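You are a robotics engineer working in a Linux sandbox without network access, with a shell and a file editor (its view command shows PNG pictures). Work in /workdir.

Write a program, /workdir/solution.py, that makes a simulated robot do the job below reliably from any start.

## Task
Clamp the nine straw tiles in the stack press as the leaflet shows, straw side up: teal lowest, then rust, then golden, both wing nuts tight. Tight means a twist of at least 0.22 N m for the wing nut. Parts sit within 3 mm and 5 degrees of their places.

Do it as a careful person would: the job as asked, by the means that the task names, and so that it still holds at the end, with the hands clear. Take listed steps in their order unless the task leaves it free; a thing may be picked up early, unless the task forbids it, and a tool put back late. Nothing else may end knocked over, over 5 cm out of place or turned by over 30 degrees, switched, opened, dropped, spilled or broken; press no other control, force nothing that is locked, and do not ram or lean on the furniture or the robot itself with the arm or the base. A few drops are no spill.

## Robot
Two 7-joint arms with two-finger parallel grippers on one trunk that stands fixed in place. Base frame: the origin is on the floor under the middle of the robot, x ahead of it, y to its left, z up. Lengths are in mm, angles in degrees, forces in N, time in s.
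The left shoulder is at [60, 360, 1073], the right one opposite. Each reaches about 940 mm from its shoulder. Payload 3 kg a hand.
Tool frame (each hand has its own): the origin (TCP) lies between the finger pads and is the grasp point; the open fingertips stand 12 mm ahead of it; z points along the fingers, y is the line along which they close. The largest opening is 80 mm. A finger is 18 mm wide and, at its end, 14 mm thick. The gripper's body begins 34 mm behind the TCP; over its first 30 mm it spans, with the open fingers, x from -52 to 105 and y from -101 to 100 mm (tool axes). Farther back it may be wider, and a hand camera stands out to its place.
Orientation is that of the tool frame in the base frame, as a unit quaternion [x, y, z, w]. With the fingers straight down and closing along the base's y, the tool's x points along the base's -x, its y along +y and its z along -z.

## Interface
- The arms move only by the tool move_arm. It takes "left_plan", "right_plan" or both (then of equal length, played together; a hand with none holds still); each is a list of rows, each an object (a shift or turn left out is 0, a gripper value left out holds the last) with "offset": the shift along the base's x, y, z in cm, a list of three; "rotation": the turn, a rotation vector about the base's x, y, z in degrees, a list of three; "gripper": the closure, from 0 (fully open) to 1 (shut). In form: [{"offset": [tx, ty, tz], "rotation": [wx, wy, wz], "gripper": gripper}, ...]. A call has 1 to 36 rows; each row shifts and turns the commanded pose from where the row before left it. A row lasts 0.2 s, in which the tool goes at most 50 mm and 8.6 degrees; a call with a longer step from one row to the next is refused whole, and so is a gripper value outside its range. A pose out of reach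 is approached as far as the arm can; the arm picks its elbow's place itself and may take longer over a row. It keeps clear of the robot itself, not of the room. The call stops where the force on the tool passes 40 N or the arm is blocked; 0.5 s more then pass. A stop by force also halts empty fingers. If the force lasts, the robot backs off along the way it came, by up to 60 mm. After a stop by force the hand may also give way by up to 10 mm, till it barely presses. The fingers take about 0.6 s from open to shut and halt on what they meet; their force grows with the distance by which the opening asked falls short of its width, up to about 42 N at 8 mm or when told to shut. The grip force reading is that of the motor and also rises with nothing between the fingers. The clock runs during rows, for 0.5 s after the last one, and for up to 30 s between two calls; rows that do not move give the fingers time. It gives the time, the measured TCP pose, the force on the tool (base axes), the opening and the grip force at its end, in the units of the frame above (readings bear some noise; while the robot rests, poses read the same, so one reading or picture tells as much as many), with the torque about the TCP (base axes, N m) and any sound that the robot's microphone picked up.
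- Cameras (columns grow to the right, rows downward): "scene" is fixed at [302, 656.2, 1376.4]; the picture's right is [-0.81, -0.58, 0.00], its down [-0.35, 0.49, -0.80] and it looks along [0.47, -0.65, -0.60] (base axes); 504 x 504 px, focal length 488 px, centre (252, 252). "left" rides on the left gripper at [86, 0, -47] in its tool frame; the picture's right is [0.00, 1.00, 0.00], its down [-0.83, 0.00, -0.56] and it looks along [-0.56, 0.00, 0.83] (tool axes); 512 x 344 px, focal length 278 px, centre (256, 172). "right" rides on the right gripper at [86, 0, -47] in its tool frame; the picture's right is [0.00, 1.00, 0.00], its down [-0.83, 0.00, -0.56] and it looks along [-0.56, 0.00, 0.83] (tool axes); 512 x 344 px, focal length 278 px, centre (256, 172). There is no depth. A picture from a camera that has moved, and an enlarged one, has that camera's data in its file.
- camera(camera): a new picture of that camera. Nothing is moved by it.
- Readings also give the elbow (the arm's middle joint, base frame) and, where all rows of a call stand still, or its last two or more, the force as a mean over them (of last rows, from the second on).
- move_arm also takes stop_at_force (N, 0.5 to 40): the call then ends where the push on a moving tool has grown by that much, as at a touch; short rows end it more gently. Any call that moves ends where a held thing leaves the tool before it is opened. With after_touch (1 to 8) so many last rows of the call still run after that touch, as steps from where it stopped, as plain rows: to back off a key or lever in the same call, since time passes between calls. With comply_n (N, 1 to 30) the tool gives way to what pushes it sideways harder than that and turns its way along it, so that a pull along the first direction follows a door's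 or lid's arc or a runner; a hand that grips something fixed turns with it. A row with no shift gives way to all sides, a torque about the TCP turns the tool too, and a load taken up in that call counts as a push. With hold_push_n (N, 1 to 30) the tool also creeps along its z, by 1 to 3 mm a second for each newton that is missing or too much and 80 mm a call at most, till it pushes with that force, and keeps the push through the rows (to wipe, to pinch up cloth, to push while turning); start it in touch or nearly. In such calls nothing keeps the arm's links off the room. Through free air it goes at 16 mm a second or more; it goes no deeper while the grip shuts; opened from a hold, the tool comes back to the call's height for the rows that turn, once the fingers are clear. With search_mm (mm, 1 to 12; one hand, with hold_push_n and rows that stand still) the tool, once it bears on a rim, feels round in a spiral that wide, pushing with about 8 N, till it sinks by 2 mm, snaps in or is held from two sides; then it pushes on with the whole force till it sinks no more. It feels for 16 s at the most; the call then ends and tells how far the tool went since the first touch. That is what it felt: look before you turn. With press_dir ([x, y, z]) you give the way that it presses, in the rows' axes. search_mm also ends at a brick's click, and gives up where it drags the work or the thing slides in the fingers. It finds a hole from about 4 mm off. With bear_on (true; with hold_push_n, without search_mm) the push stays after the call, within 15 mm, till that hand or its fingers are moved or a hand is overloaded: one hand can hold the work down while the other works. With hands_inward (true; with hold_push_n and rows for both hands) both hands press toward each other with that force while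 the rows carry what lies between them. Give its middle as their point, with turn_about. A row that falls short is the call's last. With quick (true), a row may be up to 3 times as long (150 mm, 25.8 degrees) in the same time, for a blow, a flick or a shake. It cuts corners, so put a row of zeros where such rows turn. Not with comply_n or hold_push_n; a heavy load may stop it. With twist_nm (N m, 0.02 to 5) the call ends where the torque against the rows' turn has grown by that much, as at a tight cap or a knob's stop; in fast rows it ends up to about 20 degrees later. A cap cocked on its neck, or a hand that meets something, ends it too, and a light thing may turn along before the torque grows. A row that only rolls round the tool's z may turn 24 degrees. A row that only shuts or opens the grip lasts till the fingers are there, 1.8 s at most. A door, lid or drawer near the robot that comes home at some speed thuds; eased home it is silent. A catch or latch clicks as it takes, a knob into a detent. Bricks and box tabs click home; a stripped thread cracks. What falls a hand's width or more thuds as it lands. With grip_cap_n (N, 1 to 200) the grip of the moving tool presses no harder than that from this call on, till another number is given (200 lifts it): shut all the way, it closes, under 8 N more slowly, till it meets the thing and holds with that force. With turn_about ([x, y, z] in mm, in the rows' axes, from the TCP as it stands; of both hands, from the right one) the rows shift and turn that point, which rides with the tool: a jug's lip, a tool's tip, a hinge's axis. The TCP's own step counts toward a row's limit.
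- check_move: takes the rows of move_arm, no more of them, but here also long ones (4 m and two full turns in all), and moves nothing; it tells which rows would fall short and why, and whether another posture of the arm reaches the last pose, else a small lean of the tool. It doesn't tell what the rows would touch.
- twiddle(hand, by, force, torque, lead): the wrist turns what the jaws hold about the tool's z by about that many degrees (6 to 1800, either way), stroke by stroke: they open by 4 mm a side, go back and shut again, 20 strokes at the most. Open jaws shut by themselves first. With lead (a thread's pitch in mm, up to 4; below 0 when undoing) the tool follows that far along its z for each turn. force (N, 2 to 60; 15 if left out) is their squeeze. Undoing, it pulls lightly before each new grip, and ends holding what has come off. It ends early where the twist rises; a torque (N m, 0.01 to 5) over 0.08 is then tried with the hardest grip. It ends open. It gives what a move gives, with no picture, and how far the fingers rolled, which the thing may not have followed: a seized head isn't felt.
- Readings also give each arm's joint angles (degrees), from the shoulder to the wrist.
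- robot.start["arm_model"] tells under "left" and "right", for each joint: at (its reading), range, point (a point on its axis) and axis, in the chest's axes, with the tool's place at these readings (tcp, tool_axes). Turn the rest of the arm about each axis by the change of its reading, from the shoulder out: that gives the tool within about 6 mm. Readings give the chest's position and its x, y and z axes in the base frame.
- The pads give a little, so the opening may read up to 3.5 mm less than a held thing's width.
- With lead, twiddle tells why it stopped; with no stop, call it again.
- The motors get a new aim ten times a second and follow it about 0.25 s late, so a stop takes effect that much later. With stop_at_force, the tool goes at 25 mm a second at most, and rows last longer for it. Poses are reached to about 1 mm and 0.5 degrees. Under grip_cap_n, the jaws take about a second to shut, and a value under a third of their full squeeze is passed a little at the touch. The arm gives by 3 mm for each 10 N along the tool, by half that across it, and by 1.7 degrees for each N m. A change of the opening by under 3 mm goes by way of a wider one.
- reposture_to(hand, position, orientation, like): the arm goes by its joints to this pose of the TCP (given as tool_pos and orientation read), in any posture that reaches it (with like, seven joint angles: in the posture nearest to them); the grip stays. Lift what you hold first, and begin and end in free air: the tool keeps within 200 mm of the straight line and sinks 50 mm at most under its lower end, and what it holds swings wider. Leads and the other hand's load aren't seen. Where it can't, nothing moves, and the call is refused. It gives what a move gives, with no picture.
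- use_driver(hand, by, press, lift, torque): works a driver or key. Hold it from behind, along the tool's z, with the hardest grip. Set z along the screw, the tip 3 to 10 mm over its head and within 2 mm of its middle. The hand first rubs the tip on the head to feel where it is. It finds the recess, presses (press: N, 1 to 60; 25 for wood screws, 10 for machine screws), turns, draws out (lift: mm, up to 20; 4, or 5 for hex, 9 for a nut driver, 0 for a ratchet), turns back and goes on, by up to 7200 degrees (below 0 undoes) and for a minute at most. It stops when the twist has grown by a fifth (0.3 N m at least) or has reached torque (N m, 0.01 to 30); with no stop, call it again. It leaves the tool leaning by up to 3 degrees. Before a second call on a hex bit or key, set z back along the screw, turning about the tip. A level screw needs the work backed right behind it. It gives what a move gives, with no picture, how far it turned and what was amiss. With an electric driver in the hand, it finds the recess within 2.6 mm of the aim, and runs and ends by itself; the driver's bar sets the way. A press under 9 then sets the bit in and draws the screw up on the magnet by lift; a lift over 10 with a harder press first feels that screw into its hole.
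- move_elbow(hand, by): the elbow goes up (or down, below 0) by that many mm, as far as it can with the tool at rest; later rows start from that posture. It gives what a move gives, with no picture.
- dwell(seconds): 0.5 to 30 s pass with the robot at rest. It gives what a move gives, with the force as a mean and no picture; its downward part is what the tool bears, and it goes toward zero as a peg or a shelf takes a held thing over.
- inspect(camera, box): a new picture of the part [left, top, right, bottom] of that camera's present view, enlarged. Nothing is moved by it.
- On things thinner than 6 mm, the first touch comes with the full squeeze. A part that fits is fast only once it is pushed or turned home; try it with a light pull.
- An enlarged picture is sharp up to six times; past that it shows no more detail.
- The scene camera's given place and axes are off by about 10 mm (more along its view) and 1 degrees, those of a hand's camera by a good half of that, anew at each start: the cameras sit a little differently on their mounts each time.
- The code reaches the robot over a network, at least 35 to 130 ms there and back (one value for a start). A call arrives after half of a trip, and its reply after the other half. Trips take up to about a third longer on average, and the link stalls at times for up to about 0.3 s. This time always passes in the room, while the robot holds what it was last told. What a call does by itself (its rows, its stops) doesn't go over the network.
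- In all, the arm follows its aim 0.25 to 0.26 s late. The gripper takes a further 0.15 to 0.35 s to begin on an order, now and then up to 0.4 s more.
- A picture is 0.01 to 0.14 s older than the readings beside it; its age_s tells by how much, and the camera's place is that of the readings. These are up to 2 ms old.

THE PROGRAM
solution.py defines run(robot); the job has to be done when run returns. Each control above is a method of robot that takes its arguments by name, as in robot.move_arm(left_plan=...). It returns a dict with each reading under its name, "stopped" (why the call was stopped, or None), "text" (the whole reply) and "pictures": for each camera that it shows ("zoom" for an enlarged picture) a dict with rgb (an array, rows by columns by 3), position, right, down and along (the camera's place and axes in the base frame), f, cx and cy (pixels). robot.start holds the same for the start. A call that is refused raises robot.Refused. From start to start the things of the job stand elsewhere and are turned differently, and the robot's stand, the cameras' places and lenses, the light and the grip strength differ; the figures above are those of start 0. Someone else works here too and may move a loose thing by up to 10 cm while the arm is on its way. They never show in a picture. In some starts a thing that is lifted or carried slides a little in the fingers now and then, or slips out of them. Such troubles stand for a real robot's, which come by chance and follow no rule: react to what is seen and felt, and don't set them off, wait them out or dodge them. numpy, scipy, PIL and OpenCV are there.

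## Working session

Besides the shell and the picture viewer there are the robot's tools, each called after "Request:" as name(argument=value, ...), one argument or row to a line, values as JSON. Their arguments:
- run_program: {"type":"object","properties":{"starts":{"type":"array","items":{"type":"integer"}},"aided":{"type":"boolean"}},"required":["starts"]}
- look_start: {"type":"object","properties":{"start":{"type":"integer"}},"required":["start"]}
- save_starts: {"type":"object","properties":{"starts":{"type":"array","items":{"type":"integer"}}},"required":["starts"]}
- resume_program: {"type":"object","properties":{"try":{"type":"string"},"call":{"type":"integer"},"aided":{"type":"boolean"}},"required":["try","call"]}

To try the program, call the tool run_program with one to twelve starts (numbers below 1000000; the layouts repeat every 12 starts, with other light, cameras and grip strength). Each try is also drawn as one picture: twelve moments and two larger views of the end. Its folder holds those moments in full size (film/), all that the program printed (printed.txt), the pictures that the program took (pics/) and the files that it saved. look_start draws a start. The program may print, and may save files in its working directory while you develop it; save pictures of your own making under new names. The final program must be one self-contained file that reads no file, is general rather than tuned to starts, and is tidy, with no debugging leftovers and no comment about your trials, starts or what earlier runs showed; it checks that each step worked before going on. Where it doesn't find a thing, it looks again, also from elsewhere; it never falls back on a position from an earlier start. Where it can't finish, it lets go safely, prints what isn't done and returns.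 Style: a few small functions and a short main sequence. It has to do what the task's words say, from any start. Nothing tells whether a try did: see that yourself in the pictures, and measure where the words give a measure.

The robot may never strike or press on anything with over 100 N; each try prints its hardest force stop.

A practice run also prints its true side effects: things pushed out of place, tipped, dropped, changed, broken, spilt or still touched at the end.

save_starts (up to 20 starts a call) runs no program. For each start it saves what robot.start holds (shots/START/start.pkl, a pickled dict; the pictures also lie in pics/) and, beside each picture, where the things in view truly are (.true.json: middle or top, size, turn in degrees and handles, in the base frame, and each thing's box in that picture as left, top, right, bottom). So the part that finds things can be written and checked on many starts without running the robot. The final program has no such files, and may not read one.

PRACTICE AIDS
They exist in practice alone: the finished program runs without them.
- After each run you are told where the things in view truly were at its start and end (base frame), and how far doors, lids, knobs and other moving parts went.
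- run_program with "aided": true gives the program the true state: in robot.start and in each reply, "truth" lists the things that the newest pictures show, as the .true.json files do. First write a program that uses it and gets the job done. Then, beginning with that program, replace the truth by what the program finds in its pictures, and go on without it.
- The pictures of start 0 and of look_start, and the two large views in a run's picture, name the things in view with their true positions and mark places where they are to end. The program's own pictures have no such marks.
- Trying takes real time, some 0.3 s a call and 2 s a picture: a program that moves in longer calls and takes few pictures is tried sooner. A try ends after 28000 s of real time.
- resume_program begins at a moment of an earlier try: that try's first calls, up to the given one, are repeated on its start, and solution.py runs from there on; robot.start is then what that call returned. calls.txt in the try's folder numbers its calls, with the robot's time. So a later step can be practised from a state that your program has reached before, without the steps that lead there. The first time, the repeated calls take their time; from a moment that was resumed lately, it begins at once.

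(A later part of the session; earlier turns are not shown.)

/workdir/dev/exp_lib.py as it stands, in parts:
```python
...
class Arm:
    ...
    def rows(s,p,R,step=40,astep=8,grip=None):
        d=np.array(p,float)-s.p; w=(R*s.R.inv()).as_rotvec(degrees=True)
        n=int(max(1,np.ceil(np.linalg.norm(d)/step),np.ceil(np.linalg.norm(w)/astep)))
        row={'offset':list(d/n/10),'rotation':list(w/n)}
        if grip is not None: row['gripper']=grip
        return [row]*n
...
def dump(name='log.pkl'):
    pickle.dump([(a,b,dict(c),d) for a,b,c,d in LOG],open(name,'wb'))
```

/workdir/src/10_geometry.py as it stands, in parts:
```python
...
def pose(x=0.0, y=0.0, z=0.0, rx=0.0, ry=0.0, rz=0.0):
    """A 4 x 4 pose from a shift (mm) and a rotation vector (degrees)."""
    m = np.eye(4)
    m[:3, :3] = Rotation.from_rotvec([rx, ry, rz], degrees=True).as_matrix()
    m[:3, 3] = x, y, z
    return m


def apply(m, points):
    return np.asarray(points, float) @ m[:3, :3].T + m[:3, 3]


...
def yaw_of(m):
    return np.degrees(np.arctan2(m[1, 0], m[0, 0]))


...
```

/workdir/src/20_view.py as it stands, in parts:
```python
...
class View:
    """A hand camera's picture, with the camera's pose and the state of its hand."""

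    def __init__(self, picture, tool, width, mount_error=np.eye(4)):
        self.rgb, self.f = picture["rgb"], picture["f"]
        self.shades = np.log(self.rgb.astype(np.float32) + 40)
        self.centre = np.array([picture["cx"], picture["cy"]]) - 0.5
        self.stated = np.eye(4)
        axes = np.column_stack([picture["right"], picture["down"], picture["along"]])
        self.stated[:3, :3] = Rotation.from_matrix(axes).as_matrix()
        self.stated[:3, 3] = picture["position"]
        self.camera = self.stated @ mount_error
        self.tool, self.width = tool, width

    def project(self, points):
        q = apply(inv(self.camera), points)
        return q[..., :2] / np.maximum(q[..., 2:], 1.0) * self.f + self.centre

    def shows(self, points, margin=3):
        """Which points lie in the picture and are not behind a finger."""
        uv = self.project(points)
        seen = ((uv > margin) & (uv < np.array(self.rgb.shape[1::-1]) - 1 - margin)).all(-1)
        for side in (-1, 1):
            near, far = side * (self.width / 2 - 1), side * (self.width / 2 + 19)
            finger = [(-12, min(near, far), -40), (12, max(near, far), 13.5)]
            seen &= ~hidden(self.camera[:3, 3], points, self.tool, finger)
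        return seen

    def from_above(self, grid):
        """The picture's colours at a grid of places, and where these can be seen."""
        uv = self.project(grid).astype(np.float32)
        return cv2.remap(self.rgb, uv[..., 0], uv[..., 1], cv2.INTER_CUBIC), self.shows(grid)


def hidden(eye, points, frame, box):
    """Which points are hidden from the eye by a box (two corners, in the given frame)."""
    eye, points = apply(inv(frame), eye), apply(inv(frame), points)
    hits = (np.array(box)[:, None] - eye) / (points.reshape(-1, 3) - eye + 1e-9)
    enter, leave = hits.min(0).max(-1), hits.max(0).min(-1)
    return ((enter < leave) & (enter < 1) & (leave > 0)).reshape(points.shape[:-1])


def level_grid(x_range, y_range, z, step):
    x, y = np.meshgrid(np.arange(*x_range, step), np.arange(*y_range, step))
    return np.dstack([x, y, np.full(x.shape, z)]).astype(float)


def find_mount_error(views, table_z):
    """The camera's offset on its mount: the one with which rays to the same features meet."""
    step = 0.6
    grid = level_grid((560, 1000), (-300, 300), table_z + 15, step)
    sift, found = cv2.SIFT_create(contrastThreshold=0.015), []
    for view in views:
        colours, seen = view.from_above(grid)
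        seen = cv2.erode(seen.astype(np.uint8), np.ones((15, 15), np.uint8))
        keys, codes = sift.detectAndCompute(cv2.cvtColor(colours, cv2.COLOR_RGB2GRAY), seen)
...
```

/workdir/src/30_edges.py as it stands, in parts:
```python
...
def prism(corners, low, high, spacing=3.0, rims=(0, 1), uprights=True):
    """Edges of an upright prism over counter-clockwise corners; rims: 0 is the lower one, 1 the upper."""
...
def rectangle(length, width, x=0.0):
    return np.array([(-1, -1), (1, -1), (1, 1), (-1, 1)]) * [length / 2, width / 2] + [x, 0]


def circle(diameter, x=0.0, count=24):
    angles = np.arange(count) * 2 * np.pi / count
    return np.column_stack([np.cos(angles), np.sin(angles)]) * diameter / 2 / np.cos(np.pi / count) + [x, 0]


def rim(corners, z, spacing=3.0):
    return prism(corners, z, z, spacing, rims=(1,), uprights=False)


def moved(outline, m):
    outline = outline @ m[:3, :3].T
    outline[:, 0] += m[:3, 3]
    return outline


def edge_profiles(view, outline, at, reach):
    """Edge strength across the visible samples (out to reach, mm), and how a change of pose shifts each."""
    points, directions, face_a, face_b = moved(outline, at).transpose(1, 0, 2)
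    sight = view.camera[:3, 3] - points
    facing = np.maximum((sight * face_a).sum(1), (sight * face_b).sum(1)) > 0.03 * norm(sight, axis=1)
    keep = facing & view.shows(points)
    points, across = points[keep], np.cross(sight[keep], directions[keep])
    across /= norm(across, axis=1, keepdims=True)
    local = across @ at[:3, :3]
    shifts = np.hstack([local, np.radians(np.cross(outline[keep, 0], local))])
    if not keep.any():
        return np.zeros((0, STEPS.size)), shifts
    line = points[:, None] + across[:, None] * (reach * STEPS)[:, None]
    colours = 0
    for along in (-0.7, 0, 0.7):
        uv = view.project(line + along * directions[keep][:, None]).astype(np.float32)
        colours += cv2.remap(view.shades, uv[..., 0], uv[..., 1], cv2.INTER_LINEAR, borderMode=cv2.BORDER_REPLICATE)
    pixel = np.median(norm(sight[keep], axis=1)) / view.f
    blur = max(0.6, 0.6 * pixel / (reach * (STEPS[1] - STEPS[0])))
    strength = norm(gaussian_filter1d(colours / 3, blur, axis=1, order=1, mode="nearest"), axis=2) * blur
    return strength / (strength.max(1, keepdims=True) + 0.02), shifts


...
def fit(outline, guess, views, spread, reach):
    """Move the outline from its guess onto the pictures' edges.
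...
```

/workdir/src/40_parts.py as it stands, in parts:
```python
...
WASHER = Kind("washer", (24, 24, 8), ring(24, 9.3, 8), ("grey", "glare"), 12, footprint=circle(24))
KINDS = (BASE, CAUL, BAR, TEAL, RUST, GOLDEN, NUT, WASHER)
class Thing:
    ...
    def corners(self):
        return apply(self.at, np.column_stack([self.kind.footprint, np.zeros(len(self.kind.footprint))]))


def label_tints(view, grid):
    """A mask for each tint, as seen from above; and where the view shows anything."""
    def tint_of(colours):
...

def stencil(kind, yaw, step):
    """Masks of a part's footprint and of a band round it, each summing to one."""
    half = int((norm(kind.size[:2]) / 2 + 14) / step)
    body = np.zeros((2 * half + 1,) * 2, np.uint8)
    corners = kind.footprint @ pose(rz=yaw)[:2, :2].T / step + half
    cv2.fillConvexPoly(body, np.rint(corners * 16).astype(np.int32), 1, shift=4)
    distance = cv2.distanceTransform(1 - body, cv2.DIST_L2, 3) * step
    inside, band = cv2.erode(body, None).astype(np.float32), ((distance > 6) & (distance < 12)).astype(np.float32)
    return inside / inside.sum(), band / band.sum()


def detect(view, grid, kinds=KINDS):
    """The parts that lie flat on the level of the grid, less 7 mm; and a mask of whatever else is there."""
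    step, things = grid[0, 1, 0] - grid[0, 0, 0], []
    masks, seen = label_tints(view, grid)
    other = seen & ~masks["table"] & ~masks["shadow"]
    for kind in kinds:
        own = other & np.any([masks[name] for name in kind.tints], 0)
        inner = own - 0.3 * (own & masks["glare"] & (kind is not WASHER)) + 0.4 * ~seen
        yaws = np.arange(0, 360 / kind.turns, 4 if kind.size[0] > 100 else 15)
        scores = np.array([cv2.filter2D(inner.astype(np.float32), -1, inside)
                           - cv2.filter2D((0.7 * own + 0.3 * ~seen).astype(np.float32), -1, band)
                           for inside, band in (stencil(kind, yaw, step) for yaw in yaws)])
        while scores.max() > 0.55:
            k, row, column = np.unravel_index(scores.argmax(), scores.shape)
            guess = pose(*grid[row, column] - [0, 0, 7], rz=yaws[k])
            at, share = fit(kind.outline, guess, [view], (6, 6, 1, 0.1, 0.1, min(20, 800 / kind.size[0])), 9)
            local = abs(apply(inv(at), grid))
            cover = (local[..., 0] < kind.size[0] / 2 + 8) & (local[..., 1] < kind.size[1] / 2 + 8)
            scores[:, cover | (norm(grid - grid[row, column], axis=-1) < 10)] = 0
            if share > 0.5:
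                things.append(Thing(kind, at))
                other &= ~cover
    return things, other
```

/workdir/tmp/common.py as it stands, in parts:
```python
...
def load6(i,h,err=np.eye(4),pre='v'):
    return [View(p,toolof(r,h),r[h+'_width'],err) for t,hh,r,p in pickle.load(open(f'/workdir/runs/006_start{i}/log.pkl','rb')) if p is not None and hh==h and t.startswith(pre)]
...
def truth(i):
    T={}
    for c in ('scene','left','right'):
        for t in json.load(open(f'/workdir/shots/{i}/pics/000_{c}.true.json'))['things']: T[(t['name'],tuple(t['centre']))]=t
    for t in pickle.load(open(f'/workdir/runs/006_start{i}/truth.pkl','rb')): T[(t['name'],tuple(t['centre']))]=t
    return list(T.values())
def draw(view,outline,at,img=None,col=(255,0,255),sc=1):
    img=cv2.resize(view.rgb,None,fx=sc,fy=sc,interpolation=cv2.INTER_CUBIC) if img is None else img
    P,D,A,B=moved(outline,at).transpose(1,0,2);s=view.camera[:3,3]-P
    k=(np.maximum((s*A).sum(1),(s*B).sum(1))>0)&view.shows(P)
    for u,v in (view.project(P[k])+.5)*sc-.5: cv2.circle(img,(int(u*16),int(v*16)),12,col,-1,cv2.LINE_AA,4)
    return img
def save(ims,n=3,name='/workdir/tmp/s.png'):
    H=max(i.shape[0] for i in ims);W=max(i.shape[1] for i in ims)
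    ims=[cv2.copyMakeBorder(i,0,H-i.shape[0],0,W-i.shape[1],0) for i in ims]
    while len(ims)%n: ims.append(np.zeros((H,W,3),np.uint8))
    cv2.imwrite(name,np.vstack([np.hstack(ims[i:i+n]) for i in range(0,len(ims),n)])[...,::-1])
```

View /workdir/tmp/s.png

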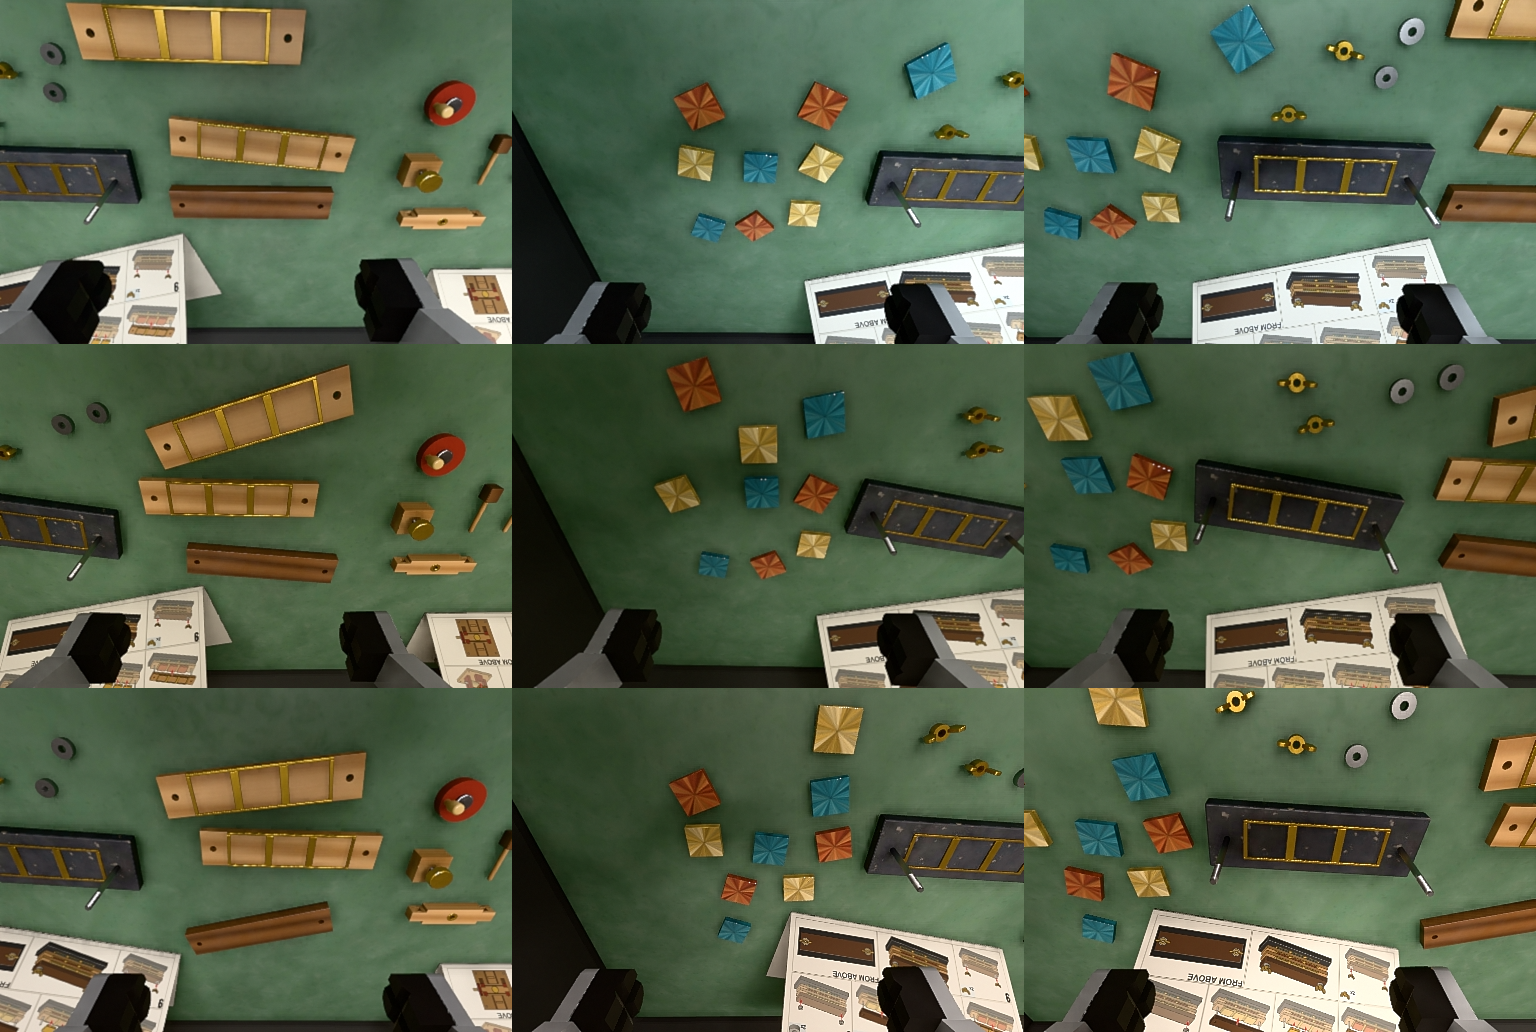

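```bash
cd /workdir; python3 - <<'EOF'
s=open('src/40_parts.py').read()
i=s.index('def stencil')
s=s[:i]+'''def stencil(kind, yaw, step):
    """Masks of a part's footprint and of a band round it, each summing to one."""
    half = int((norm(kind.size[:2]) / 2 + 16) / step)
    body = np.zeros((2 * half + 1,) * 2, np.uint8)
    corners = kind.footprint @ pose(rz=yaw)[:2, :2].T / step + half
    cv2.fillConvexPoly(body, np.rint(corners * 16).astype(np.int32), 1, shift=4)
    distance = cv2.distanceTransform(1 - body, cv2.DIST_L2, 3) * step
    inside, band = cv2.erode(body, None).astype(np.float32), ((distance > 6) & (distance < 14)).astype(np.float32)
    return inside / inside.sum(), band / band.sum()


def likely_places(kind, grid, own, other, seen):
    """Poses at which the part's footprint is filled with its own tints and has free table round it."""
    every = 2 if kind.size[0] > 100 else 1
    grid, step = grid[::every, ::every], every * (grid[0, 1, 0] - grid[0, 0, 0])
    filled, crowded = (np.float32(mask[::every, ::every]) for mask in (own, 0.8 * other + 0.3 * ~seen))
    yaws = np.arange(0, 360 / kind.turns, 4 if every > 1 else 15)
    scores = np.array([cv2.filter2D(filled, -1, inside) - cv2.filter2D(crowded, -1, band)
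                       for inside, band in (stencil(kind, yaw, step) for yaw in yaws)])
    best, turn = scores.max(0), scores.argmax(0)
    while best.max() > 0.55:
        cell = np.unravel_index(best.argmax(), best.shape)
        guess = Thing(kind, pose(*grid[cell] - [0, 0, 7], rz=yaws[turn[cell]]))
        best[guess.covers(grid, 10)] = 0
        yield guess.at


def bulky(mask, seen, step):
    """The blobs of a mask that are too large for small parts, or run out of the view."""
    solid = cv2.morphologyEx(np.uint8(mask), cv2.MORPH_OPEN, np.ones((5, 5)))
    _, labels, stats, _ = cv2.connectedComponentsWithStats(solid)
    large = stats[:, cv2.CC_STAT_AREA] * step ** 2 > 9000
    large[labels[cv2.dilate(np.uint8(~seen), None, borderValue=1) > 0]] = True
    return cv2.dilate(np.uint8(large[labels] & (labels > 0)), None, iterations=2) > 0


def detect(view, grid, kinds):
    """The parts that lie flat 7 mm under the grid's level; where else something is; what was seen."""
    masks, seen = label_tints(view, grid)
    other, things = seen & ~masks["table"] & ~masks["shadow"], []
    for kind in kinds:
        own = other & np.any([masks[name] for name in kind.tints], 0)
        if kind.size[0] < 100:
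            own &= ~bulky(other, seen, grid[0, 1, 0] - grid[0, 0, 0])
        for guess in likely_places(kind, grid, own * (1 - 0.3 * masks["glare"] * (kind is not WASHER)), other, seen):
            at, share = fit(kind.outline, guess, [view], (6, 6, 1, 0.1, 0.1, min(20, 800 / kind.size[0])), 9)
            thing = Thing(kind, at)
            if share > 0.5 and view.shows(thing.corners()).all():
                things.append(thing)
                other &= ~thing.covers(grid, 4) & ~hidden(view.camera[:3, 3], grid - [0, 0, 7], at, kind.box)
    return things, other, seen
'''
s=s.replace('''np.zeros(len(self.kind.footprint))]))
''','''np.zeros(len(self.kind.footprint))]))

    def covers(self, points, margin):
        return (abs(apply(inv(self.at), points)[..., :2]) < np.array(self.kind.size[:2]) / 2 + margin).all(-1)
''')
open('src/40_parts.py','w').write(s)
EOF
cat > tmp/c6.py <<'EOF'
exec(open('/workdir/tmp/common.py').read())
E=pickle.load(open('tmp/E.pkl','rb'))
ims=[];err={};n=0
for i in map(int,sys.argv[1].split(',')):
    T=truth(i);got=set();false=[]
    for h in ('left','right'):
        for v in load6(i,h,E[i,h],'s')+load6(i,h,E[i,h],'v')[:1]:
            g=level_grid((530,1100),(-560,560),747+(h=='right')*2,2);t0=time.time()
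            th,other,seen=detect(v,g,KINDS);dt=time.time()-t0
            im=v.rgb.copy();bad=False
            for t in th:
                draw(v,t.kind.outline,t.at,im)
                key=t.kind.name.split()[0 if 'tile' in t.kind.name else -1]
                c=[(norm(t.at[:2,3]-x['centre'][:2]),j) for j,x in enumerate(T) if key in x['name']]
                d,j=min(c)
                if d>4: false.append('%s:%s(%d,%d)d%d'%(h[0],key,*t.at[:2,3],d));bad|=t.at[1,3]<480
                else:
                    got.add(j);per=360/t.kind.turns
                    err.setdefault(t.kind.name,[]).append([d,abs((yaw_of(t.at)-T[j]['yaw']+per/2)%per-per/2)])
            if bad and len(ims)<9: ims.append(im)
    print(i,'missed',[(x['name'],x['centre'][:2]) for j,x in enumerate(T) if j not in got and x['centre'][1]<480 and 'leaf' not in x['name']],round(dt,1),'false',len(false),' '.join(false[:8]))
for k,e in err.items(): print(k,np.percentile(e,[50,90,100],axis=0).T.round(1).tolist())
if ims: save(ims,3)
EOF
python3 tmp/c6.py 0,1,2,3,4,5,6,7,8,9,10,11
```

```text
0 missed [('beaded caul', [589.0, 235.0])] 3.6 false 0 
1 missed [] 3.2 false 0 
2 missed [] 3.1 false 0 
3 missed [('golden straw tile', [741.0, -434.0])] 4.6 false 3 r:nut(724,-412)d380 r:nut(726,-442)d410 r:nut(755,-425)d402
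4 missed [] 4.0 false 0 
5 missed [] 4.5 false 0 
6 missed [] 4.2 false 3 l:nut(621,-80)d78 r:nut(622,-80)d78 r:nut(621,-80)d78
7 missed [] 4.8 false 2 l:nut(597,-100)d72 r:nut(595,-101)d74
8 missed [] 3.8 false 2 l:nut(600,-68)d94 r:nut(598,-69)d95
9 missed [] 2.8 false 3 l:nut(649,-99)d71 r:nut(650,-99)d71 r:nut(649,-99)d71
10 missed [] 4.2 false 0 
11 missed [] 4.1 false 0 
caul [[0.8, 1.3, 1.5], [0.2, 0.5, 0.5]]
pressure bar [[1.1, 1.6, 2.0], [0.2, 0.4, 0.5]]
washer [[1.0, 1.9, 2.3], [4.0, 11.0, 14.0]]
base [[0.7, 1.3, 1.6], [0.1, 0.5, 0.7]]
golden tile [[1.2, 2.3, 2.9], [0.3, 0.7, 0.9]]
wing nut [[0.7, 1.4, 2.5], [0.4, 1.3, 2.1]]
teal tile [[1.0, 2.2, 3.9], [0.3, 0.8, 2.1]]
rust tile [[0.9, 1.8, 3.3], [0.3, 0.8, 1.3]]
```

```bash
cd /workdir; python3 - <<'EOF'
import pickle,numpy as np
for i in (0,3,7):
    s=pickle.load(open(f'shots/{i}/start.pkl','rb'))
    print(s['chest position'],s['chest axes'], s['arm_model']['right'].keys() if i==0 else '')
s=pickle.load(open(f'shots/0/start.pkl','rb'))
print(s['arm_model']['right']); print(list(s.keys()))
EOF
```

```text
[-0.1, 0.1, 1073.0] [[1.0, -0.0004, 0.0], [0.0004, 1.0, 0.0], [0.0, 0.0, 1.0]] dict_keys(['at', 'range', 'point', 'axis', 'slides', 'tcp', 'tool_axes'])
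[0.1, 0.0, 1072.8] [[1.0, -0.0004, 0.0], [0.0004, 1.0, 0.0], [0.0, 0.0, 1.0]] 
[-0.1, 0.1, 1073.0] [[1.0, -0.0004, 0.0], [0.0004, 1.0, 0.0], [0.0, 0.0, 1.0]] 
{'at': [3.87, -13.01, 4.51, 143.25, 1.33, 49.74, 7.43], 'range': [[-164.0, 164.0], [-99.0, 99.0], [-164.0, 164.0], [6.0, 174.0], [-164.0, 164.0], [-33.0, 179.0], [-209.0, 119.0]], 'point': [[60.0, -360.0, 0.0], [60.0, -360.0, 0.0], [-11.0, -364.8, 307.9], [68.5, -352.9, 326.4], [411.7, -306.4, 141.1], [411.7, -306.4, 141.1], [499.0, -295.1, 34.1]], 'axis': [[0.0, 0.0, 1.0], [-0.0675, 0.9977, 0.0], [-0.2247, -0.0152, 0.9743], [-0.1437, 0.9895, -0.0177], [0.7567, 0.0983, -0.6463], [-0.1289, 0.9917, 0.0], [0.0, 0.0, -1.0]], 'slides': [False, False, False, False, False, False, False], 'tcp': [499.0, -295.1, -65.9], 'tool_axes': [[-1.0, 0.0004, 0.0], [0.0004, 1.0, 0.0], [0.0, 0.0, -1.0]]}
['stopped', 'text', 'clock', 'left_tool_pos', 'left_orientation', 'left_ft_force', 'left_moment', 'left_width', 'left_finger_force', 'left_joint angles', 'left_elbow', 'right_tool_pos', 'right_orientation', 'right_ft_force', 'right_moment', 'right_width', 'right_finger_force', 'right_joint angles', 'right_elbow', 'chest position', 'chest axes', 'pictures', 'arm_model']
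```

```bash
cd /workdir; cat > tmp/v2.py <<'EOF'
exec(open('/workdir/tmp/common.py').read())
for i in range(12):
    T=truth(i);o=[]
    for t in T:
        if t['centre'][1]>480:
            s=t['size'];a=np.radians(t['yaw']);ymin=t['centre'][1]-abs(np.sin(a))*s[0]/2-abs(np.cos(a))*s[1]/2
            o.append((int(ymin),int(t['centre'][0]),int(s[2]),t['name'][-12:]))
    print(i,sorted(o)[:3])
EOF
python3 tmp/v2.py
```

```text
0 []
1 []
2 []
3 []
4 [(534, 770, 44, 'thumb screw')]
5 []
6 []
7 []
8 []
9 []
10 [(534, 770, 44, 'thumb screw')]
11 []
```

```bash
cd /workdir; cat > src/10_geometry.py <<'EOF'
"""Loads the stack press: teal tiles, caul, rust tiles, caul, golden tiles, bar, washers, wing nuts."""
from itertools import product

import cv2
import numpy as np
from numpy.linalg import inv, norm
from scipy.ndimage import gaussian_filter1d
from scipy.optimize import least_squares
from scipy.spatial.transform import Rotation


class Trouble(Exception):
    """A step did not work."""


# ---------------------------------------------------------------- geometry

def pose(x=0.0, y=0.0, z=0.0, rx=0.0, ry=0.0, rz=0.0):
    """A 4 x 4 pose from a shift (mm) and a rotation vector (degrees)."""
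    m = np.eye(4)
    m[:3, :3] = Rotation.from_rotvec([rx, ry, rz], degrees=True).as_matrix()
    m[:3, 3] = x, y, z
    return m


def hand_pose(x, y, z, yaw=0.0, lean=0.0, roll=0.0):
    """Fingers down; at yaw 0 the camera is on the robot's side, and lean tips the hand that way."""
    return pose(x, y, z, rz=yaw) @ pose(ry=180 - lean) @ pose(rx=roll)


def apply(m, points):
    return np.asarray(points, float) @ m[:3, :3].T + m[:3, 3]


def turn_of(m):
    return Rotation.from_matrix(m[:3, :3]).as_rotvec(degrees=True)


def yaw_of(m):
    return np.degrees(np.arctan2(m[1, 0], m[0, 0]))


def tilt_of(m):
    return np.degrees(np.arccos(np.clip(m[2, 2], -1, 1)))


def gap(a, b):
    """Distance (mm) and angle (degrees) between two poses."""
    return norm(a[:3, 3] - b[:3, 3]), norm(turn_of(inv(a) @ b))


def level_grid(x_range, y_range, z, step):
    x, y = np.meshgrid(np.arange(*x_range, step), np.arange(*y_range, step))
    return np.dstack([x, y, np.full(x.shape, z)]).astype(float)


def hidden(eye, points, frame, box):
    """Which points are hidden from the eye by a box (two corners, in the given frame)."""
    eye, points = apply(inv(frame), eye), apply(inv(frame), points)
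    hits = (np.array(box)[:, None] - eye) / (points.reshape(-1, 3) - eye + 1e-9)
    enter, leave = hits.min(0).max(-1), hits.max(0).min(-1)
    return ((enter < leave) & (enter < 1) & (leave > 0)).reshape(points.shape[:-1])


def distance_to(boxes, points):
    """The least distance between some boxes (two corners each) and some points."""
    boxes = np.array(boxes, float)
    beyond = np.maximum(np.maximum(boxes[:, :1] - points, points - boxes[:, 1:]), 0)
    return np.sqrt((beyond ** 2).sum(-1).min(initial=1e6))
EOF
python3 - <<'EOF'
s=open('src/20_view.py').read()
i=s.index('def hidden');j=s.index('def find_mount_error')
s=s[:i]+s[j:]
s=s.replace('''    """A hand camera's picture, with the camera's pose and the state of its hand."""

    def __init__(self, picture, tool, width, mount_error=np.eye(4)):''','''    """A hand camera's picture, with the camera's pose and the boxes (frame, corners) that block its sight."""

    def __init__(self, picture, mount_error, blockers):''')
s=s.replace('''        self.tool, self.width = tool, width
''','''        self.blockers = blockers
''')
s=s.replace('''        """Which points lie in the picture and are not behind a finger."""''','''        """Which points lie in the picture and are not behind a blocker."""''')
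s=s.replace('''        for side in (-1, 1):
            near, far = side * (self.width / 2 - 1), side * (self.width / 2 + 19)
            finger = [(-12, min(near, far), -40), (12, max(near, far), 13.5)]
            seen &= ~hidden(self.camera[:3, 3], points, self.tool, finger)
''','''        for frame, box in self.blockers:
            seen[seen] = ~hidden(self.camera[:3, 3], points[seen], frame, box)
''')
s=s.replace('''
    def from_above''','''
    def past(self, things):
        """The same view, with these things in the way too."""
        view = copy(self)
        view.blockers = self.blockers + [(thing.at, box) for thing in things for box in thing.kind.boxes]
        return view

    def from_above''')
open('src/20_view.py','w').write(s)
s=open('src/10_geometry.py').read()
s=s.replace('from itertools','from copy import copy\nfrom itertools')
open('src/10_geometry.py','w').write(s)
s=open('src/30_edges.py').read()
s=s.replace('''    facing = np.maximum((sight * face_a).sum(1), (sight * face_b).sum(1)) > 0.03 * norm(sight, axis=1)
    keep = facing & view.shows(points)
''','''    facing = np.sort([(sight * face_a).sum(1), (sight * face_b).sum(1)], 0) / norm(sight, axis=1)
    rounded = (face_a * face_b).sum(1) > 0.9
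    keep = np.where(rounded, facing.prod(0) < 0, facing[1] > 0.03) & view.shows(points)
''')
open('src/30_edges.py','w').write(s)
EOF
cat > src/40_parts.py <<'EOF'


# ---------------------------------------------------------------- the parts
# Each part's origin is the middle of its underside, with x along its length.

TABLE, STUDS, STUD_TIP, POCKETS, BEAD, PITCH = 740, (-110, 110), 109, (-60, 0, 60), 2, 1.25


class Kind:
    """size: length, width, height; turns: its symmetry about z; tints: see TINTS.
    It is gripped across its width, with the fingertips tip_gap above its underside, at these offsets and leans."""

    def __init__(self, name, size, outline, tints, turns, tip_gap=2.0, offsets=(0,), leans=(0,)):
        self.name, self.size, self.outline, self.tints, self.turns = name, np.array(size), outline, tints, turns
        self.tip_gap, self.offsets, self.leans = tip_gap, offsets, leans
        self.footprint = rectangle(*size[:2])
        self.boxes = [np.array([(-0.5, -0.5, 0), (0.5, 0.5, 1)]) * size]
        x, y = np.meshgrid(*(np.linspace(-side / 2, side / 2, int(side / 5) + 2) for side in size[:2]))
        self.surface = np.column_stack([x.ravel(), y.ravel(), np.full(x.size, size[2])])


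class Thing:
    def __init__(self, kind, at):
        self.kind, self.at = kind, at

    def corners(self):
        return apply(self.at, np.pad(self.kind.footprint, ((0, 0), (0, 1))))

    def covers(self, points, margin):
        return (abs(apply(inv(self.at), points)[..., :2]) < self.kind.size[:2] / 2 + margin).all(-1)


def beads(z):
    return np.vstack([rim(rectangle(179, 56), z + BEAD)]
                     + [rim(rectangle(49.6, 49.6, x)[::-1], z + BEAD) for x in POCKETS])


def plank(height):
    return np.vstack([prism(rectangle(254, 56), 0, height)]
                     + [rim(circle(9.7, x)[::-1], height) for x in STUDS])


def caul():
    edges = plank(12)
    return np.vstack([edges[(abs(edges[:, 0, 0]) > 90) | (edges[:, 0, 2] < 12)], beads(12)])


def ring(diameter, bore, height):
    return np.vstack([prism(circle(diameter, count=36), 0, height), rim(circle(bore)[::-1], height)])


def wings():
    wing = prism([(8.5, 3), (17.5, 6), (20.8, 17.5), (18.8, 21.5), (13, 21.5), (6, 10.5)], -2.2, 2.2, 1.5)
    wing = wing[(wing[:, 0, 0] > 9) & (abs(wing[:, 1, 2]) < 0.5)]
    return np.vstack([moved(wing, pose(rz=turn) @ pose(rx=90)) for turn in (0, 180)])


def tile(name, *tints):
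    return Kind(name, (48, 48, 10), prism(rectangle(48, 48), 0, 10, spacing=2), (*tints, "glare"), 4,
                3.5, range(-15, 16, 5), range(-40, 26, 5))


PLANK_GRIPS = (2.0, range(-80, -39, 10), range(-30, 21, 10))
BASE = Kind("base", (270, 90, 20), np.vstack([beads(20), prism(rectangle(270, 90), 0, 20)]
            + [prism(circle(8, x), 20, STUD_TIP, rims=()) for x in STUDS]), ("grey", "brass"), 2)
BASE.boxes += [np.array([(x - 4, -4, 20), (x + 4, 4, STUD_TIP)]) for x in STUDS]
BASE.surface = np.vstack([BASE.surface] + [np.c_[circle(8, x, 8), [z] * 8]
                                           for x in STUDS for z in range(STUD_TIP, 20, -5)])
CAUL = Kind("caul", (254, 56, 12), caul(), ("straw", "brass"), 2, *PLANK_GRIPS)
BAR = Kind("pressure bar", (254, 56, 18), plank(18), ("walnut", "rust"), 2, *PLANK_GRIPS)
TEAL, RUST = tile("teal tile", "teal"), tile("rust tile", "rust", "walnut")
GOLDEN = tile("golden tile", "straw", "brass")
NUT = Kind("wing nut", (42, 17.6, 22), np.vstack([ring(17.6, 8.4, 10), wings()]), ("brass", "straw", "glare"), 2)
NUT.footprint = np.array([(-21, -3), (0, -10), (21, -3), (21, 3), (0, 10), (-21, 3)])
WASHER = Kind("washer", (24, 24, 8), ring(24, 9.3, 8), ("grey", "glare"), 12, 1.5)
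WASHER.footprint = circle(24)
LOOSE = (CAUL, BAR, TEAL, RUST, GOLDEN, NUT, WASHER)
EOF
cat > src/45_detect.py <<'EOF'


# ---------------------------------------------------------------- finding parts

# Surface tints: log(red / green) and log(blue / green), less those of the table.
TINTS = dict(table=(0, 0), shadow=(-0.35, -0.35), teal=(-0.65, 0.35), rust=(0.88, -0.44), straw=(0.44, -0.27),
             walnut=(0.65, -0.33), grey=(0.25, 0.24), brass=(0.46, -1.05))
STEP = 2
GRID = level_grid((530, 1130), (-600, 600), TABLE + 7, STEP)


def label_tints(view, grid):
    """A mask for each tint, as seen from above; and where the view shows anything."""
    def tint_of(colours):
        logs = np.log(colours + 8.0)
        return np.stack([logs[..., 0] - logs[..., 1], logs[..., 2] - logs[..., 1], logs[..., 1]], -1)

    pixels = tint_of(view.rgb[::4, ::4]).reshape(-1, 3)
    green = pixels[(pixels[:, :2] < -0.07).all(1)]
    table = np.median(green[green[:, 2] >= np.median(green[:, 2])], 0) if len(green) else np.zeros(3)
    colours, seen = view.from_above(grid)
    tint = tint_of(colours) - table
    nearest = norm(tint[..., None, :2] - np.array(list(TINTS.values())), axis=-1).argmin(-1)
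    masks = {name: seen & (nearest == k) for k, name in enumerate(TINTS)}
    masks["glare"] = masks["grey"] & (tint[..., 2] > 0.2)
    return masks, seen


def stencil(kind, yaw, step):
    """Masks of a part's footprint and of a band round it, each summing to one."""
    half = int((norm(kind.size[:2]) / 2 + 16) / step)
    body = np.zeros((2 * half + 1,) * 2, np.uint8)
    corners = kind.footprint @ pose(rz=yaw)[:2, :2].T / step + half
    cv2.fillConvexPoly(body, np.rint(corners * 16).astype(np.int32), 1, shift=4)
    distance = cv2.distanceTransform(1 - body, cv2.DIST_L2, 3) * step
    inside, band = np.float32(cv2.erode(body, None)), np.float32((distance > 6) & (distance < 14))
    return inside / inside.sum(), band / band.sum()


def likely_places(kind, filled, crowded):
    """Poses at which the part's footprint is filled with its own tints and has free table round it."""
    every = 2 if kind.size[0] > 100 else 1
    grid, filled, crowded = (np.float32(layer[::every, ::every]) for layer in (GRID, filled, crowded))
    yaws = np.arange(0, 360 / kind.turns, 4 if every > 1 else 15)
    scores = np.array([cv2.filter2D(filled, -1, inside) - cv2.filter2D(crowded, -1, band)
                       for inside, band in (stencil(kind, yaw, every * STEP) for yaw in yaws)])
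    best, turn = scores.max(0), scores.argmax(0)
    while best.max() > 0.55:
        cell = np.unravel_index(best.argmax(), best.shape)
        guess = Thing(kind, pose(*grid[cell][:2], TABLE, rz=yaws[turn[cell]]))
        best[guess.covers(grid, 10)] = 0
        yield guess.at


def blobs(mask):
    """The numbered blobs of a mask, without their thin parts, and each one's area (mm^2)."""
    solid = cv2.morphologyEx(np.uint8(mask), cv2.MORPH_OPEN, np.ones((5, 5)))
    _, labels, stats, _ = cv2.connectedComponentsWithStats(solid)
    return labels, np.r_[0, stats[1:, cv2.CC_STAT_AREA] * STEP ** 2]


def bulky(mask, seen):
    """The blobs that are too large for small parts, or run out of the view."""
    labels, areas = blobs(mask)
    large = areas > 9000
    large[labels[cv2.dilate(np.uint8(~seen), None, borderValue=1) > 0]] = True
    return cv2.dilate(np.uint8(large[labels] & (labels > 0)), None, iterations=2) > 0


def explained(view, thing):
    return thing.covers(GRID, 4) | hidden(view.camera[:3, 3], GRID - [0, 0, 7], thing.at, thing.kind.boxes[0])


def detect(view, kinds):
    """The parts that lie flat on the table; and masks of anything else, of white and of all that is seen."""
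    masks, seen = label_tints(view, GRID)
    other, things = seen & ~masks["table"] & ~masks["shadow"], []
    for kind in kinds:
        own = other & np.any([masks[name] for name in kind.tints], 0)
        if kind.size[0] < 100:
            own &= ~bulky(other, seen)
        filled = own * (1 - 0.3 * masks["glare"] * (kind is not WASHER))
        for guess in likely_places(kind, filled, 0.8 * other + 0.3 * ~seen):
            at, share = fit(kind.outline, guess, [view], (6, 6, 1, 0.1, 0.1, min(20, 800 / kind.size[0])), 9)
            thing = Thing(kind, at)
            if share > 0.5 and view.shows(thing.corners()).all():
                things.append(thing)
                other &= ~explained(view, thing)
    return things, other, masks["glare"], seen


class Bench:
    """What is known of the table: the stack (base first), the loose parts, the leaflet and any clutter."""

    def __init__(self):
        self.stack, self.loose = [], []
        self.clutter, self.leaflet = np.zeros((2, *GRID.shape[:2]), bool)

    def update(self, view):
        view = view.past(self.stack)
        things, other, white, seen = detect(view, LOOSE)
        for old in self.loose:
            replaced = any(new.covers(old.at[:3, 3], 5) for new in things)
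            if not replaced and not seen[old.covers(GRID, 12)].all():
                things.append(old)
                other &= ~explained(view, old)
        self.loose = things
        labels, areas = blobs(other)
        paper = (areas > 9000) & (np.bincount(labels[white], minlength=len(areas)) * STEP ** 2 > 0.4 * areas)
        self.leaflet |= np.maximum.accumulate(paper[labels], axis=1)
        self.clutter[seen] = ((labels > 0) & (GRID[..., 0] > 570))[seen]

    def obstacles(self, but=None):
        """Points on everything that stands on the table; the leaflet leans back from its front edge."""
        heights = np.maximum(np.minimum(2.2 * STEP * self.leaflet.cumsum(1), 275), 55 * self.clutter)[::3, ::3]
        points = np.dstack([GRID[::3, ::3, :2], TABLE + heights])[heights > 0]
        return np.vstack([points] + [apply(thing.at, thing.kind.surface)
                                     for thing in self.stack + self.loose if thing is not but])
EOF
cat > src/50_hand.py <<'EOF'


# ---------------------------------------------------------------- the hands

# The gripper behind its fingers, as boxes in the tool frame: body, lug, camera (two), mount, wrist.
GRIPPER = [[(-24, -104, -85), (23, 104, -31)], [(-55, -21, -85), (-24, 21, -40)],
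           [(68, -17, -85), (109, 17, -53)], [(81, -17, -85), (103, 17, -44)],
           [(-55, -104, -110), (109, 104, -85)], [(-65, -65, -260), (65, 65, -110)]]


def fingers(width):
    """Boxes round both fingers: their ends and their thicker roots."""
    right = np.array([[(-9, width / 2, -12), (9, width / 2 + 14, 12)],
                      [(-11, width / 2, -34), (11, width / 2 + 26, -12)]])
    return [*right, *np.sort(right * [1, -1, 1], axis=1)]


def clearance(at, boxes, points):
    """How far boxes that ride with the tool stay from the points, with the tool at this pose."""
    local = apply(inv(at), points)
    boxes = np.array(boxes, float)
    near = ((local > boxes.min((0, 1)) - 30) & (local < boxes.max((0, 1)) + 30)).all(1)
    return distance_to(boxes, local[near])


class Hand:
    """One arm with its gripper and camera. load is the held part, with its pose in the tool frame."""

    def __init__(self, robot, side):
        self.robot, self.side, self.sign = robot, side, {"left": 1, "right": -1}[side]
        self.shoulder = np.add(robot.start["chest position"], robot.start["arm_model"][side]["point"][0])
        self.mount_error, self.load = np.eye(4), None
        self.note(robot.start)

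    def note(self, reply):
        self.at = pose(*reply[f"{self.side}_tool_pos"])
        self.at[:3, :3] = Rotation.from_quat(reply[f"{self.side}_orientation"]).as_matrix()
        self.width = reply[f"{self.side}_width"]
        self.force = np.array(reply.get(f"{self.side}_mean force", reply[f"{self.side}_ft_force"]))
        self.moment = np.array(reply[f"{self.side}_moment"])
        return reply["stopped"]

    def look(self):
        picture = self.robot.camera(camera=self.side)["pictures"][self.side]
        return View(picture, self.mount_error, [(self.at, box + [[-2], [2]]) for box in fingers(self.width + 2)])

    def middle_yaw(self, at):
        """The yaw at which the last joint is in the middle of its range."""
        x, y, _ = at[:3, 3] - self.shoulder
        return np.degrees(np.arctan2(y, x)) - 45 * self.sign

    def stance(self, at):
        """The arguments of hand_pose for this pose, with the yaw that the wrist can take."""
        yaw, lean, roll = Rotation.from_matrix(at[:3, :3] * [-1, 1, -1]).as_euler("ZYX", degrees=True)
        middle = self.middle_yaw(at)
        return np.array([*at[:3, 3], (yaw - middle + 180) % 360 - 180 + middle, -lean, -roll])

    def spare_reach(self, at):
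        """How much further the arm could stretch (mm); below 0 where it or its wrist cannot take the pose."""
        if abs(self.stance(at)[3] - self.middle_yaw(at)) > 150:
            return -1
        x, y, z = apply(inv(at), self.shoulder)
        return 714 - np.hypot(np.hypot(x, y) - 88, z + 207)

    def play(self, rows, **options):
        """Run the rows; gives why they were stopped, if they were."""
        for first in range(0, len(rows), 36):
            stop = self.note(self.robot.move_arm(**{f"{self.side}_plan": rows[first:first + 36]}, **options))
            if stop:
                return stop
        return None

    def between(self, start, end, step=40):
        a, b = self.stance(start), self.stance(end)
        return np.linspace(a, b, 2 + int(max(norm((b - a)[:3]) / step, norm((b - a)[3:]) / 8)))

    def move(self, end, step=40, **options):
        return self.play(rows_through(self.between(self.at, end, step)), **options)

    def settle(self, end, tolerance=0.4):
        """Correct the pose until it is reached; gives how far off it stays (mm)."""
        for _ in range(6):
            distance, angle = gap(self.at, end)
            if distance < tolerance and angle < 0.6 * tolerance or self.move(end):
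                break
        return gap(self.at, end)[0]

    def travel(self, end, obstacles):
        """Go up as far as is needed to clear the obstacles, across, and down to the pose."""
        line = self.between(self.at, end, 20)
        boxes = GRIPPER + fingers(self.width)
        if self.load:
            corners = apply(self.load.at, list(product(*self.load.kind.boxes[0].T)))
            boxes.append([corners.min(0), corners.max(0)])
        for height in np.arange(TABLE + 50, 1150, 10):
            path = np.column_stack([line[:, :2], np.maximum(line[:, 2], height), line[:, 3:]])
            if all(clearance(hand_pose(*stance), boxes, obstacles) > 15 for stance in path):
                break
        up, down = hand_pose(*path[0]), hand_pose(*path[-1])
        across = self.between(self.at, end)
        across[:, 2] = np.maximum(across[:, 2], height)
        legs = [self.between(self.at, up), across, self.between(down, end, 25)]
        stop = self.play([row for leg in legs if np.ptp(leg, axis=0).max() > 0.01 for row in rows_through(leg)])
        if stop or self.settle(end, 2) > 6:
            raise Trouble(f"the {self.side} hand did not get where it should ({stop})")

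    def set_width(self, width):
        self.play([{"gripper": float(np.clip(1 - width / 80, 0, 1))}] + [{}] * 3)


def rows_through(stances):
    """Rows from stance to stance, and a rest at the end."""
    poses = [hand_pose(*stance) for stance in stances]
    return [{"offset": ((b - a)[:3, 3] / 10).tolist(), "rotation": turn_of(b @ inv(a)).tolist()}
            for a, b in zip(poses, poses[1:])] + [{}] * 2
EOF
cat > src/60_plan.py <<'EOF'


# ---------------------------------------------------------------- choosing grips

OPEN_BY = 10


def grips(kind):
    """The ways to grip a part: a cost, and the tool's pose in the part's frame."""
    for offset, lean in product(kind.offsets, kind.leans):
        tip = kind.tip_gap + 9 * abs(np.sin(np.radians(lean)))
        yield abs(lean) / 5 + abs(offset - np.mean(kind.offsets)) / 5, hand_pose(offset, 0, tip, 0, lean) @ pose(z=-12)


def best_way(hand, kind, grip, at, obstacles, tilts=(0,)):
    """The cheapest of the like poses in which the hand can hold a part at this place: (cost, part's pose)."""
    boxes, ways = GRIPPER + fingers(kind.size[1] + OPEN_BY), [(np.inf, None)]
    for turn, tilt in product(np.arange(kind.turns) * 360 / kind.turns, tilts):
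        part = at @ pose(rz=turn) @ pose(z=0.5 * kind.size[1] * np.radians(abs(tilt)), rx=tilt)
        tool = part @ grip
        spare = hand.spare_reach(tool)
        if spare >= 0:
            room = clearance(tool, boxes, obstacles)
            if room > 1.5:
                twist = abs(hand.stance(tool)[3] - hand.middle_yaw(tool))
                ways.append((40 / min(room, 10) + max(0, 12 - spare) / 2 + 2 * abs(tilt) + twist / 100, part))
    return min(ways, key=lambda way: way[0])


def ways_at(hands, kind, at, obstacles, tilts=(0,)):
    """For each hand and each numbered grip that works at this place: (cost, grip, part's pose)."""
    obstacles = obstacles[(obstacles[:, 2] > at[2, 3] + 3) & (norm(obstacles[:, :2] - at[:2, 3], axis=1) < 300)]
    ways = {}
    for hand, (number, (cost, grip)) in product(hands, enumerate(grips(kind))):
        extra, part = best_way(hand, kind, grip, at, obstacles, tilts)
        if part is not None:
            ways[hand, number] = (cost / 2 + extra, grip, part)
    return ways


def cheapest(picks, drops):
    """The cheapest carry with one grip for both ends: (cost, hand, grip, pose to take from, pose to put down)."""
    carries = [(picks[key][0] + drops[key][0], key[0], *picks[key][1:], drops[key][2]) for key in picks if key in drops]
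    return min(carries, key=lambda carry: carry[0], default=None)
EOF
cat > tmp/common.py <<'EOF'
import glob,pickle,json,sys,time
for f in sorted(glob.glob('/workdir/src/[0-9]*.py')): exec(compile(open(f).read(),f,'exec'))
np.set_printoptions(precision=2,suppress=True,linewidth=170)
def toolof(r,h):
    m=np.eye(4);m[:3,:3]=Rotation.from_quat(r[h+'_orientation']).as_matrix();m[:3,3]=r[h+'_tool_pos'];return m
def mkview(p,tool,width,err): return View(p,err,[(tool,box+[[-2],[2]]) for box in fingers(width+2)])
def load6(i,h,err=np.eye(4),pre='v'):
    return [mkview(p,toolof(r,h),r[h+'_width'],err) for t,hh,r,p in pickle.load(open(f'/workdir/runs/006_start{i}/log.pkl','rb')) if p is not None and hh==h and t.startswith(pre)]
def truth(i):
    T={}
    for c in ('scene','left','right'):
        for t in json.load(open(f'/workdir/shots/{i}/pics/000_{c}.true.json'))['things']: T[(t['name'],tuple(t['centre']))]=t
    for t in pickle.load(open(f'/workdir/runs/006_start{i}/truth.pkl','rb')): T[(t['name'],tuple(t['centre']))]=t
    return list(T.values())
exec(open('/workdir/dev/draw.py').read())
class FakeRobot:
    def __init__(s,i): s.start=pickle.load(open(f'/workdir/shots/{i}/start.pkl','rb'))
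EOF
cat > dev/draw.py <<'EOF'
def vec(m): return np.r_[m[:3,3],turn_of(m)]
def draw(view,outline,at,img=None,col=(255,0,255),sc=1):
    img=cv2.resize(view.rgb,None,fx=sc,fy=sc,interpolation=cv2.INTER_CUBIC) if img is None else img
    P,D,A,B=moved(outline,at).transpose(1,0,2);s=view.camera[:3,3]-P
    a,b=(s*A).sum(1),(s*B).sum(1)
    k=np.where((A*B).sum(1)>.9,a*b<0,np.maximum(a,b)>0)&view.shows(P)
    for u,v in (view.project(P[k])+.5)*sc-.5: cv2.circle(img,(int(u*16),int(v*16)),12,col,-1,cv2.LINE_AA,4)
    return img
def save(ims,n=3,name='/workdir/tmp/s.png'):
    H=max(i.shape[0] for i in ims);W=max(i.shape[1] for i in ims)
    ims=[cv2.copyMakeBorder(i,0,H-i.shape[0],0,W-i.shape[1],0) for i in ims]
    while len(ims)%n: ims.append(np.zeros((H,W,3),np.uint8))
    cv2.imwrite(name,np.vstack([np.hstack(ims[i:i+n]) for i in range(0,len(ims),n)])[...,::-1])
EOF
cat > tmp/p1.py <<'EOF'
exec(open('/workdir/tmp/common.py').read())
E=pickle.load(open('tmp/E.pkl','rb'));B={};ims=[]
for i in range(12):
    b=Bench();t0=time.time()
    vs=load6(i,'left',E[i,'left'])
    base=detect(vs[0],[BASE])[0][0]
    base.at,share=fit(BASE.outline,base.at,vs,(3,3,4,.05,.05,1),5)
    b.stack=[base]
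    for h in ('left','right'):
        for v in load6(i,h,E[i,h],'s')+load6(i,h,E[i,h],'v')[:1]: b.update(v)
    print(i,vec(base.at).round(1),round(share,2),[sum(t.kind is k for t in b.loose) for k in LOOSE],round(time.time()-t0))
    B[i]=([(t.kind.name,t.at) for t in b.stack+b.loose],b.clutter,b.leaflet)
    im=np.zeros((*GRID.shape[:2],3),np.uint8);im[b.leaflet]=(90,90,90);im[b.clutter,0]=255
    for t in b.stack+b.loose: im[t.covers(GRID,0),1]=200
    ims.append(np.ascontiguousarray(im.transpose(1,0,2)[::-1,::-1]))
pickle.dump(B,open('tmp/B.pkl','wb'));save(ims,3)
EOF
python3 tmp/p1.py
```

```text
0 [775.8  -6.9 739.9   0.1   0.1  87.7] 0.89 [1, 1, 3, 3, 3, 3, 2] 20
1 [772.7  -2.7 739.3   0.1   0.1  97.2] 0.84 [2, 1, 3, 4, 3, 3, 2] 20
2 [770.3 -12.9 739.9   0.1   0.1  82. ] 0.85 [2, 1, 3, 3, 3, 3, 2] 18
3 [776.9 -39.3 740.    0.1   0.1  79.9] 0.83 [2, 1, 3, 3, 3, 3, 2] 20
4 [794.7 -28.4 739.1   0.1   0.  106.9] 0.82 [2, 1, 3, 4, 3, 3, 2] 18
5 [781.1 -15.  739.7   0.1   0.1  81.9] 0.86 [2, 1, 3, 4, 3, 3, 2] 17
6 [772.3 -25.9 740.6   0.1   0.  101.8] 0.82 [2, 1, 3, 3, 3, 3, 2] 20
7 [754.  -15.4 740.4   0.1   0.1  85.6] 0.81 [2, 1, 3, 3, 3, 2, 2] 15
8 [776.4 -37.4 740.2   0.1   0.1  79. ] 0.86 [2, 1, 3, 4, 3, 3, 2] 16
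9 [777.  -17.4 738.1   0.1   0.1  82.7] 0.86 [2, 1, 3, 4, 3, 3, 2] 17
10 [770.5  14.4 740.    0.1   0.1  93. ] 0.83 [2, 1, 3, 3, 3, 2, 2] 17
11 [769.7   4.6 740.1   0.1   0.1  98.4] 0.84 [2, 1, 3, 3, 3, 2, 2] 14
```

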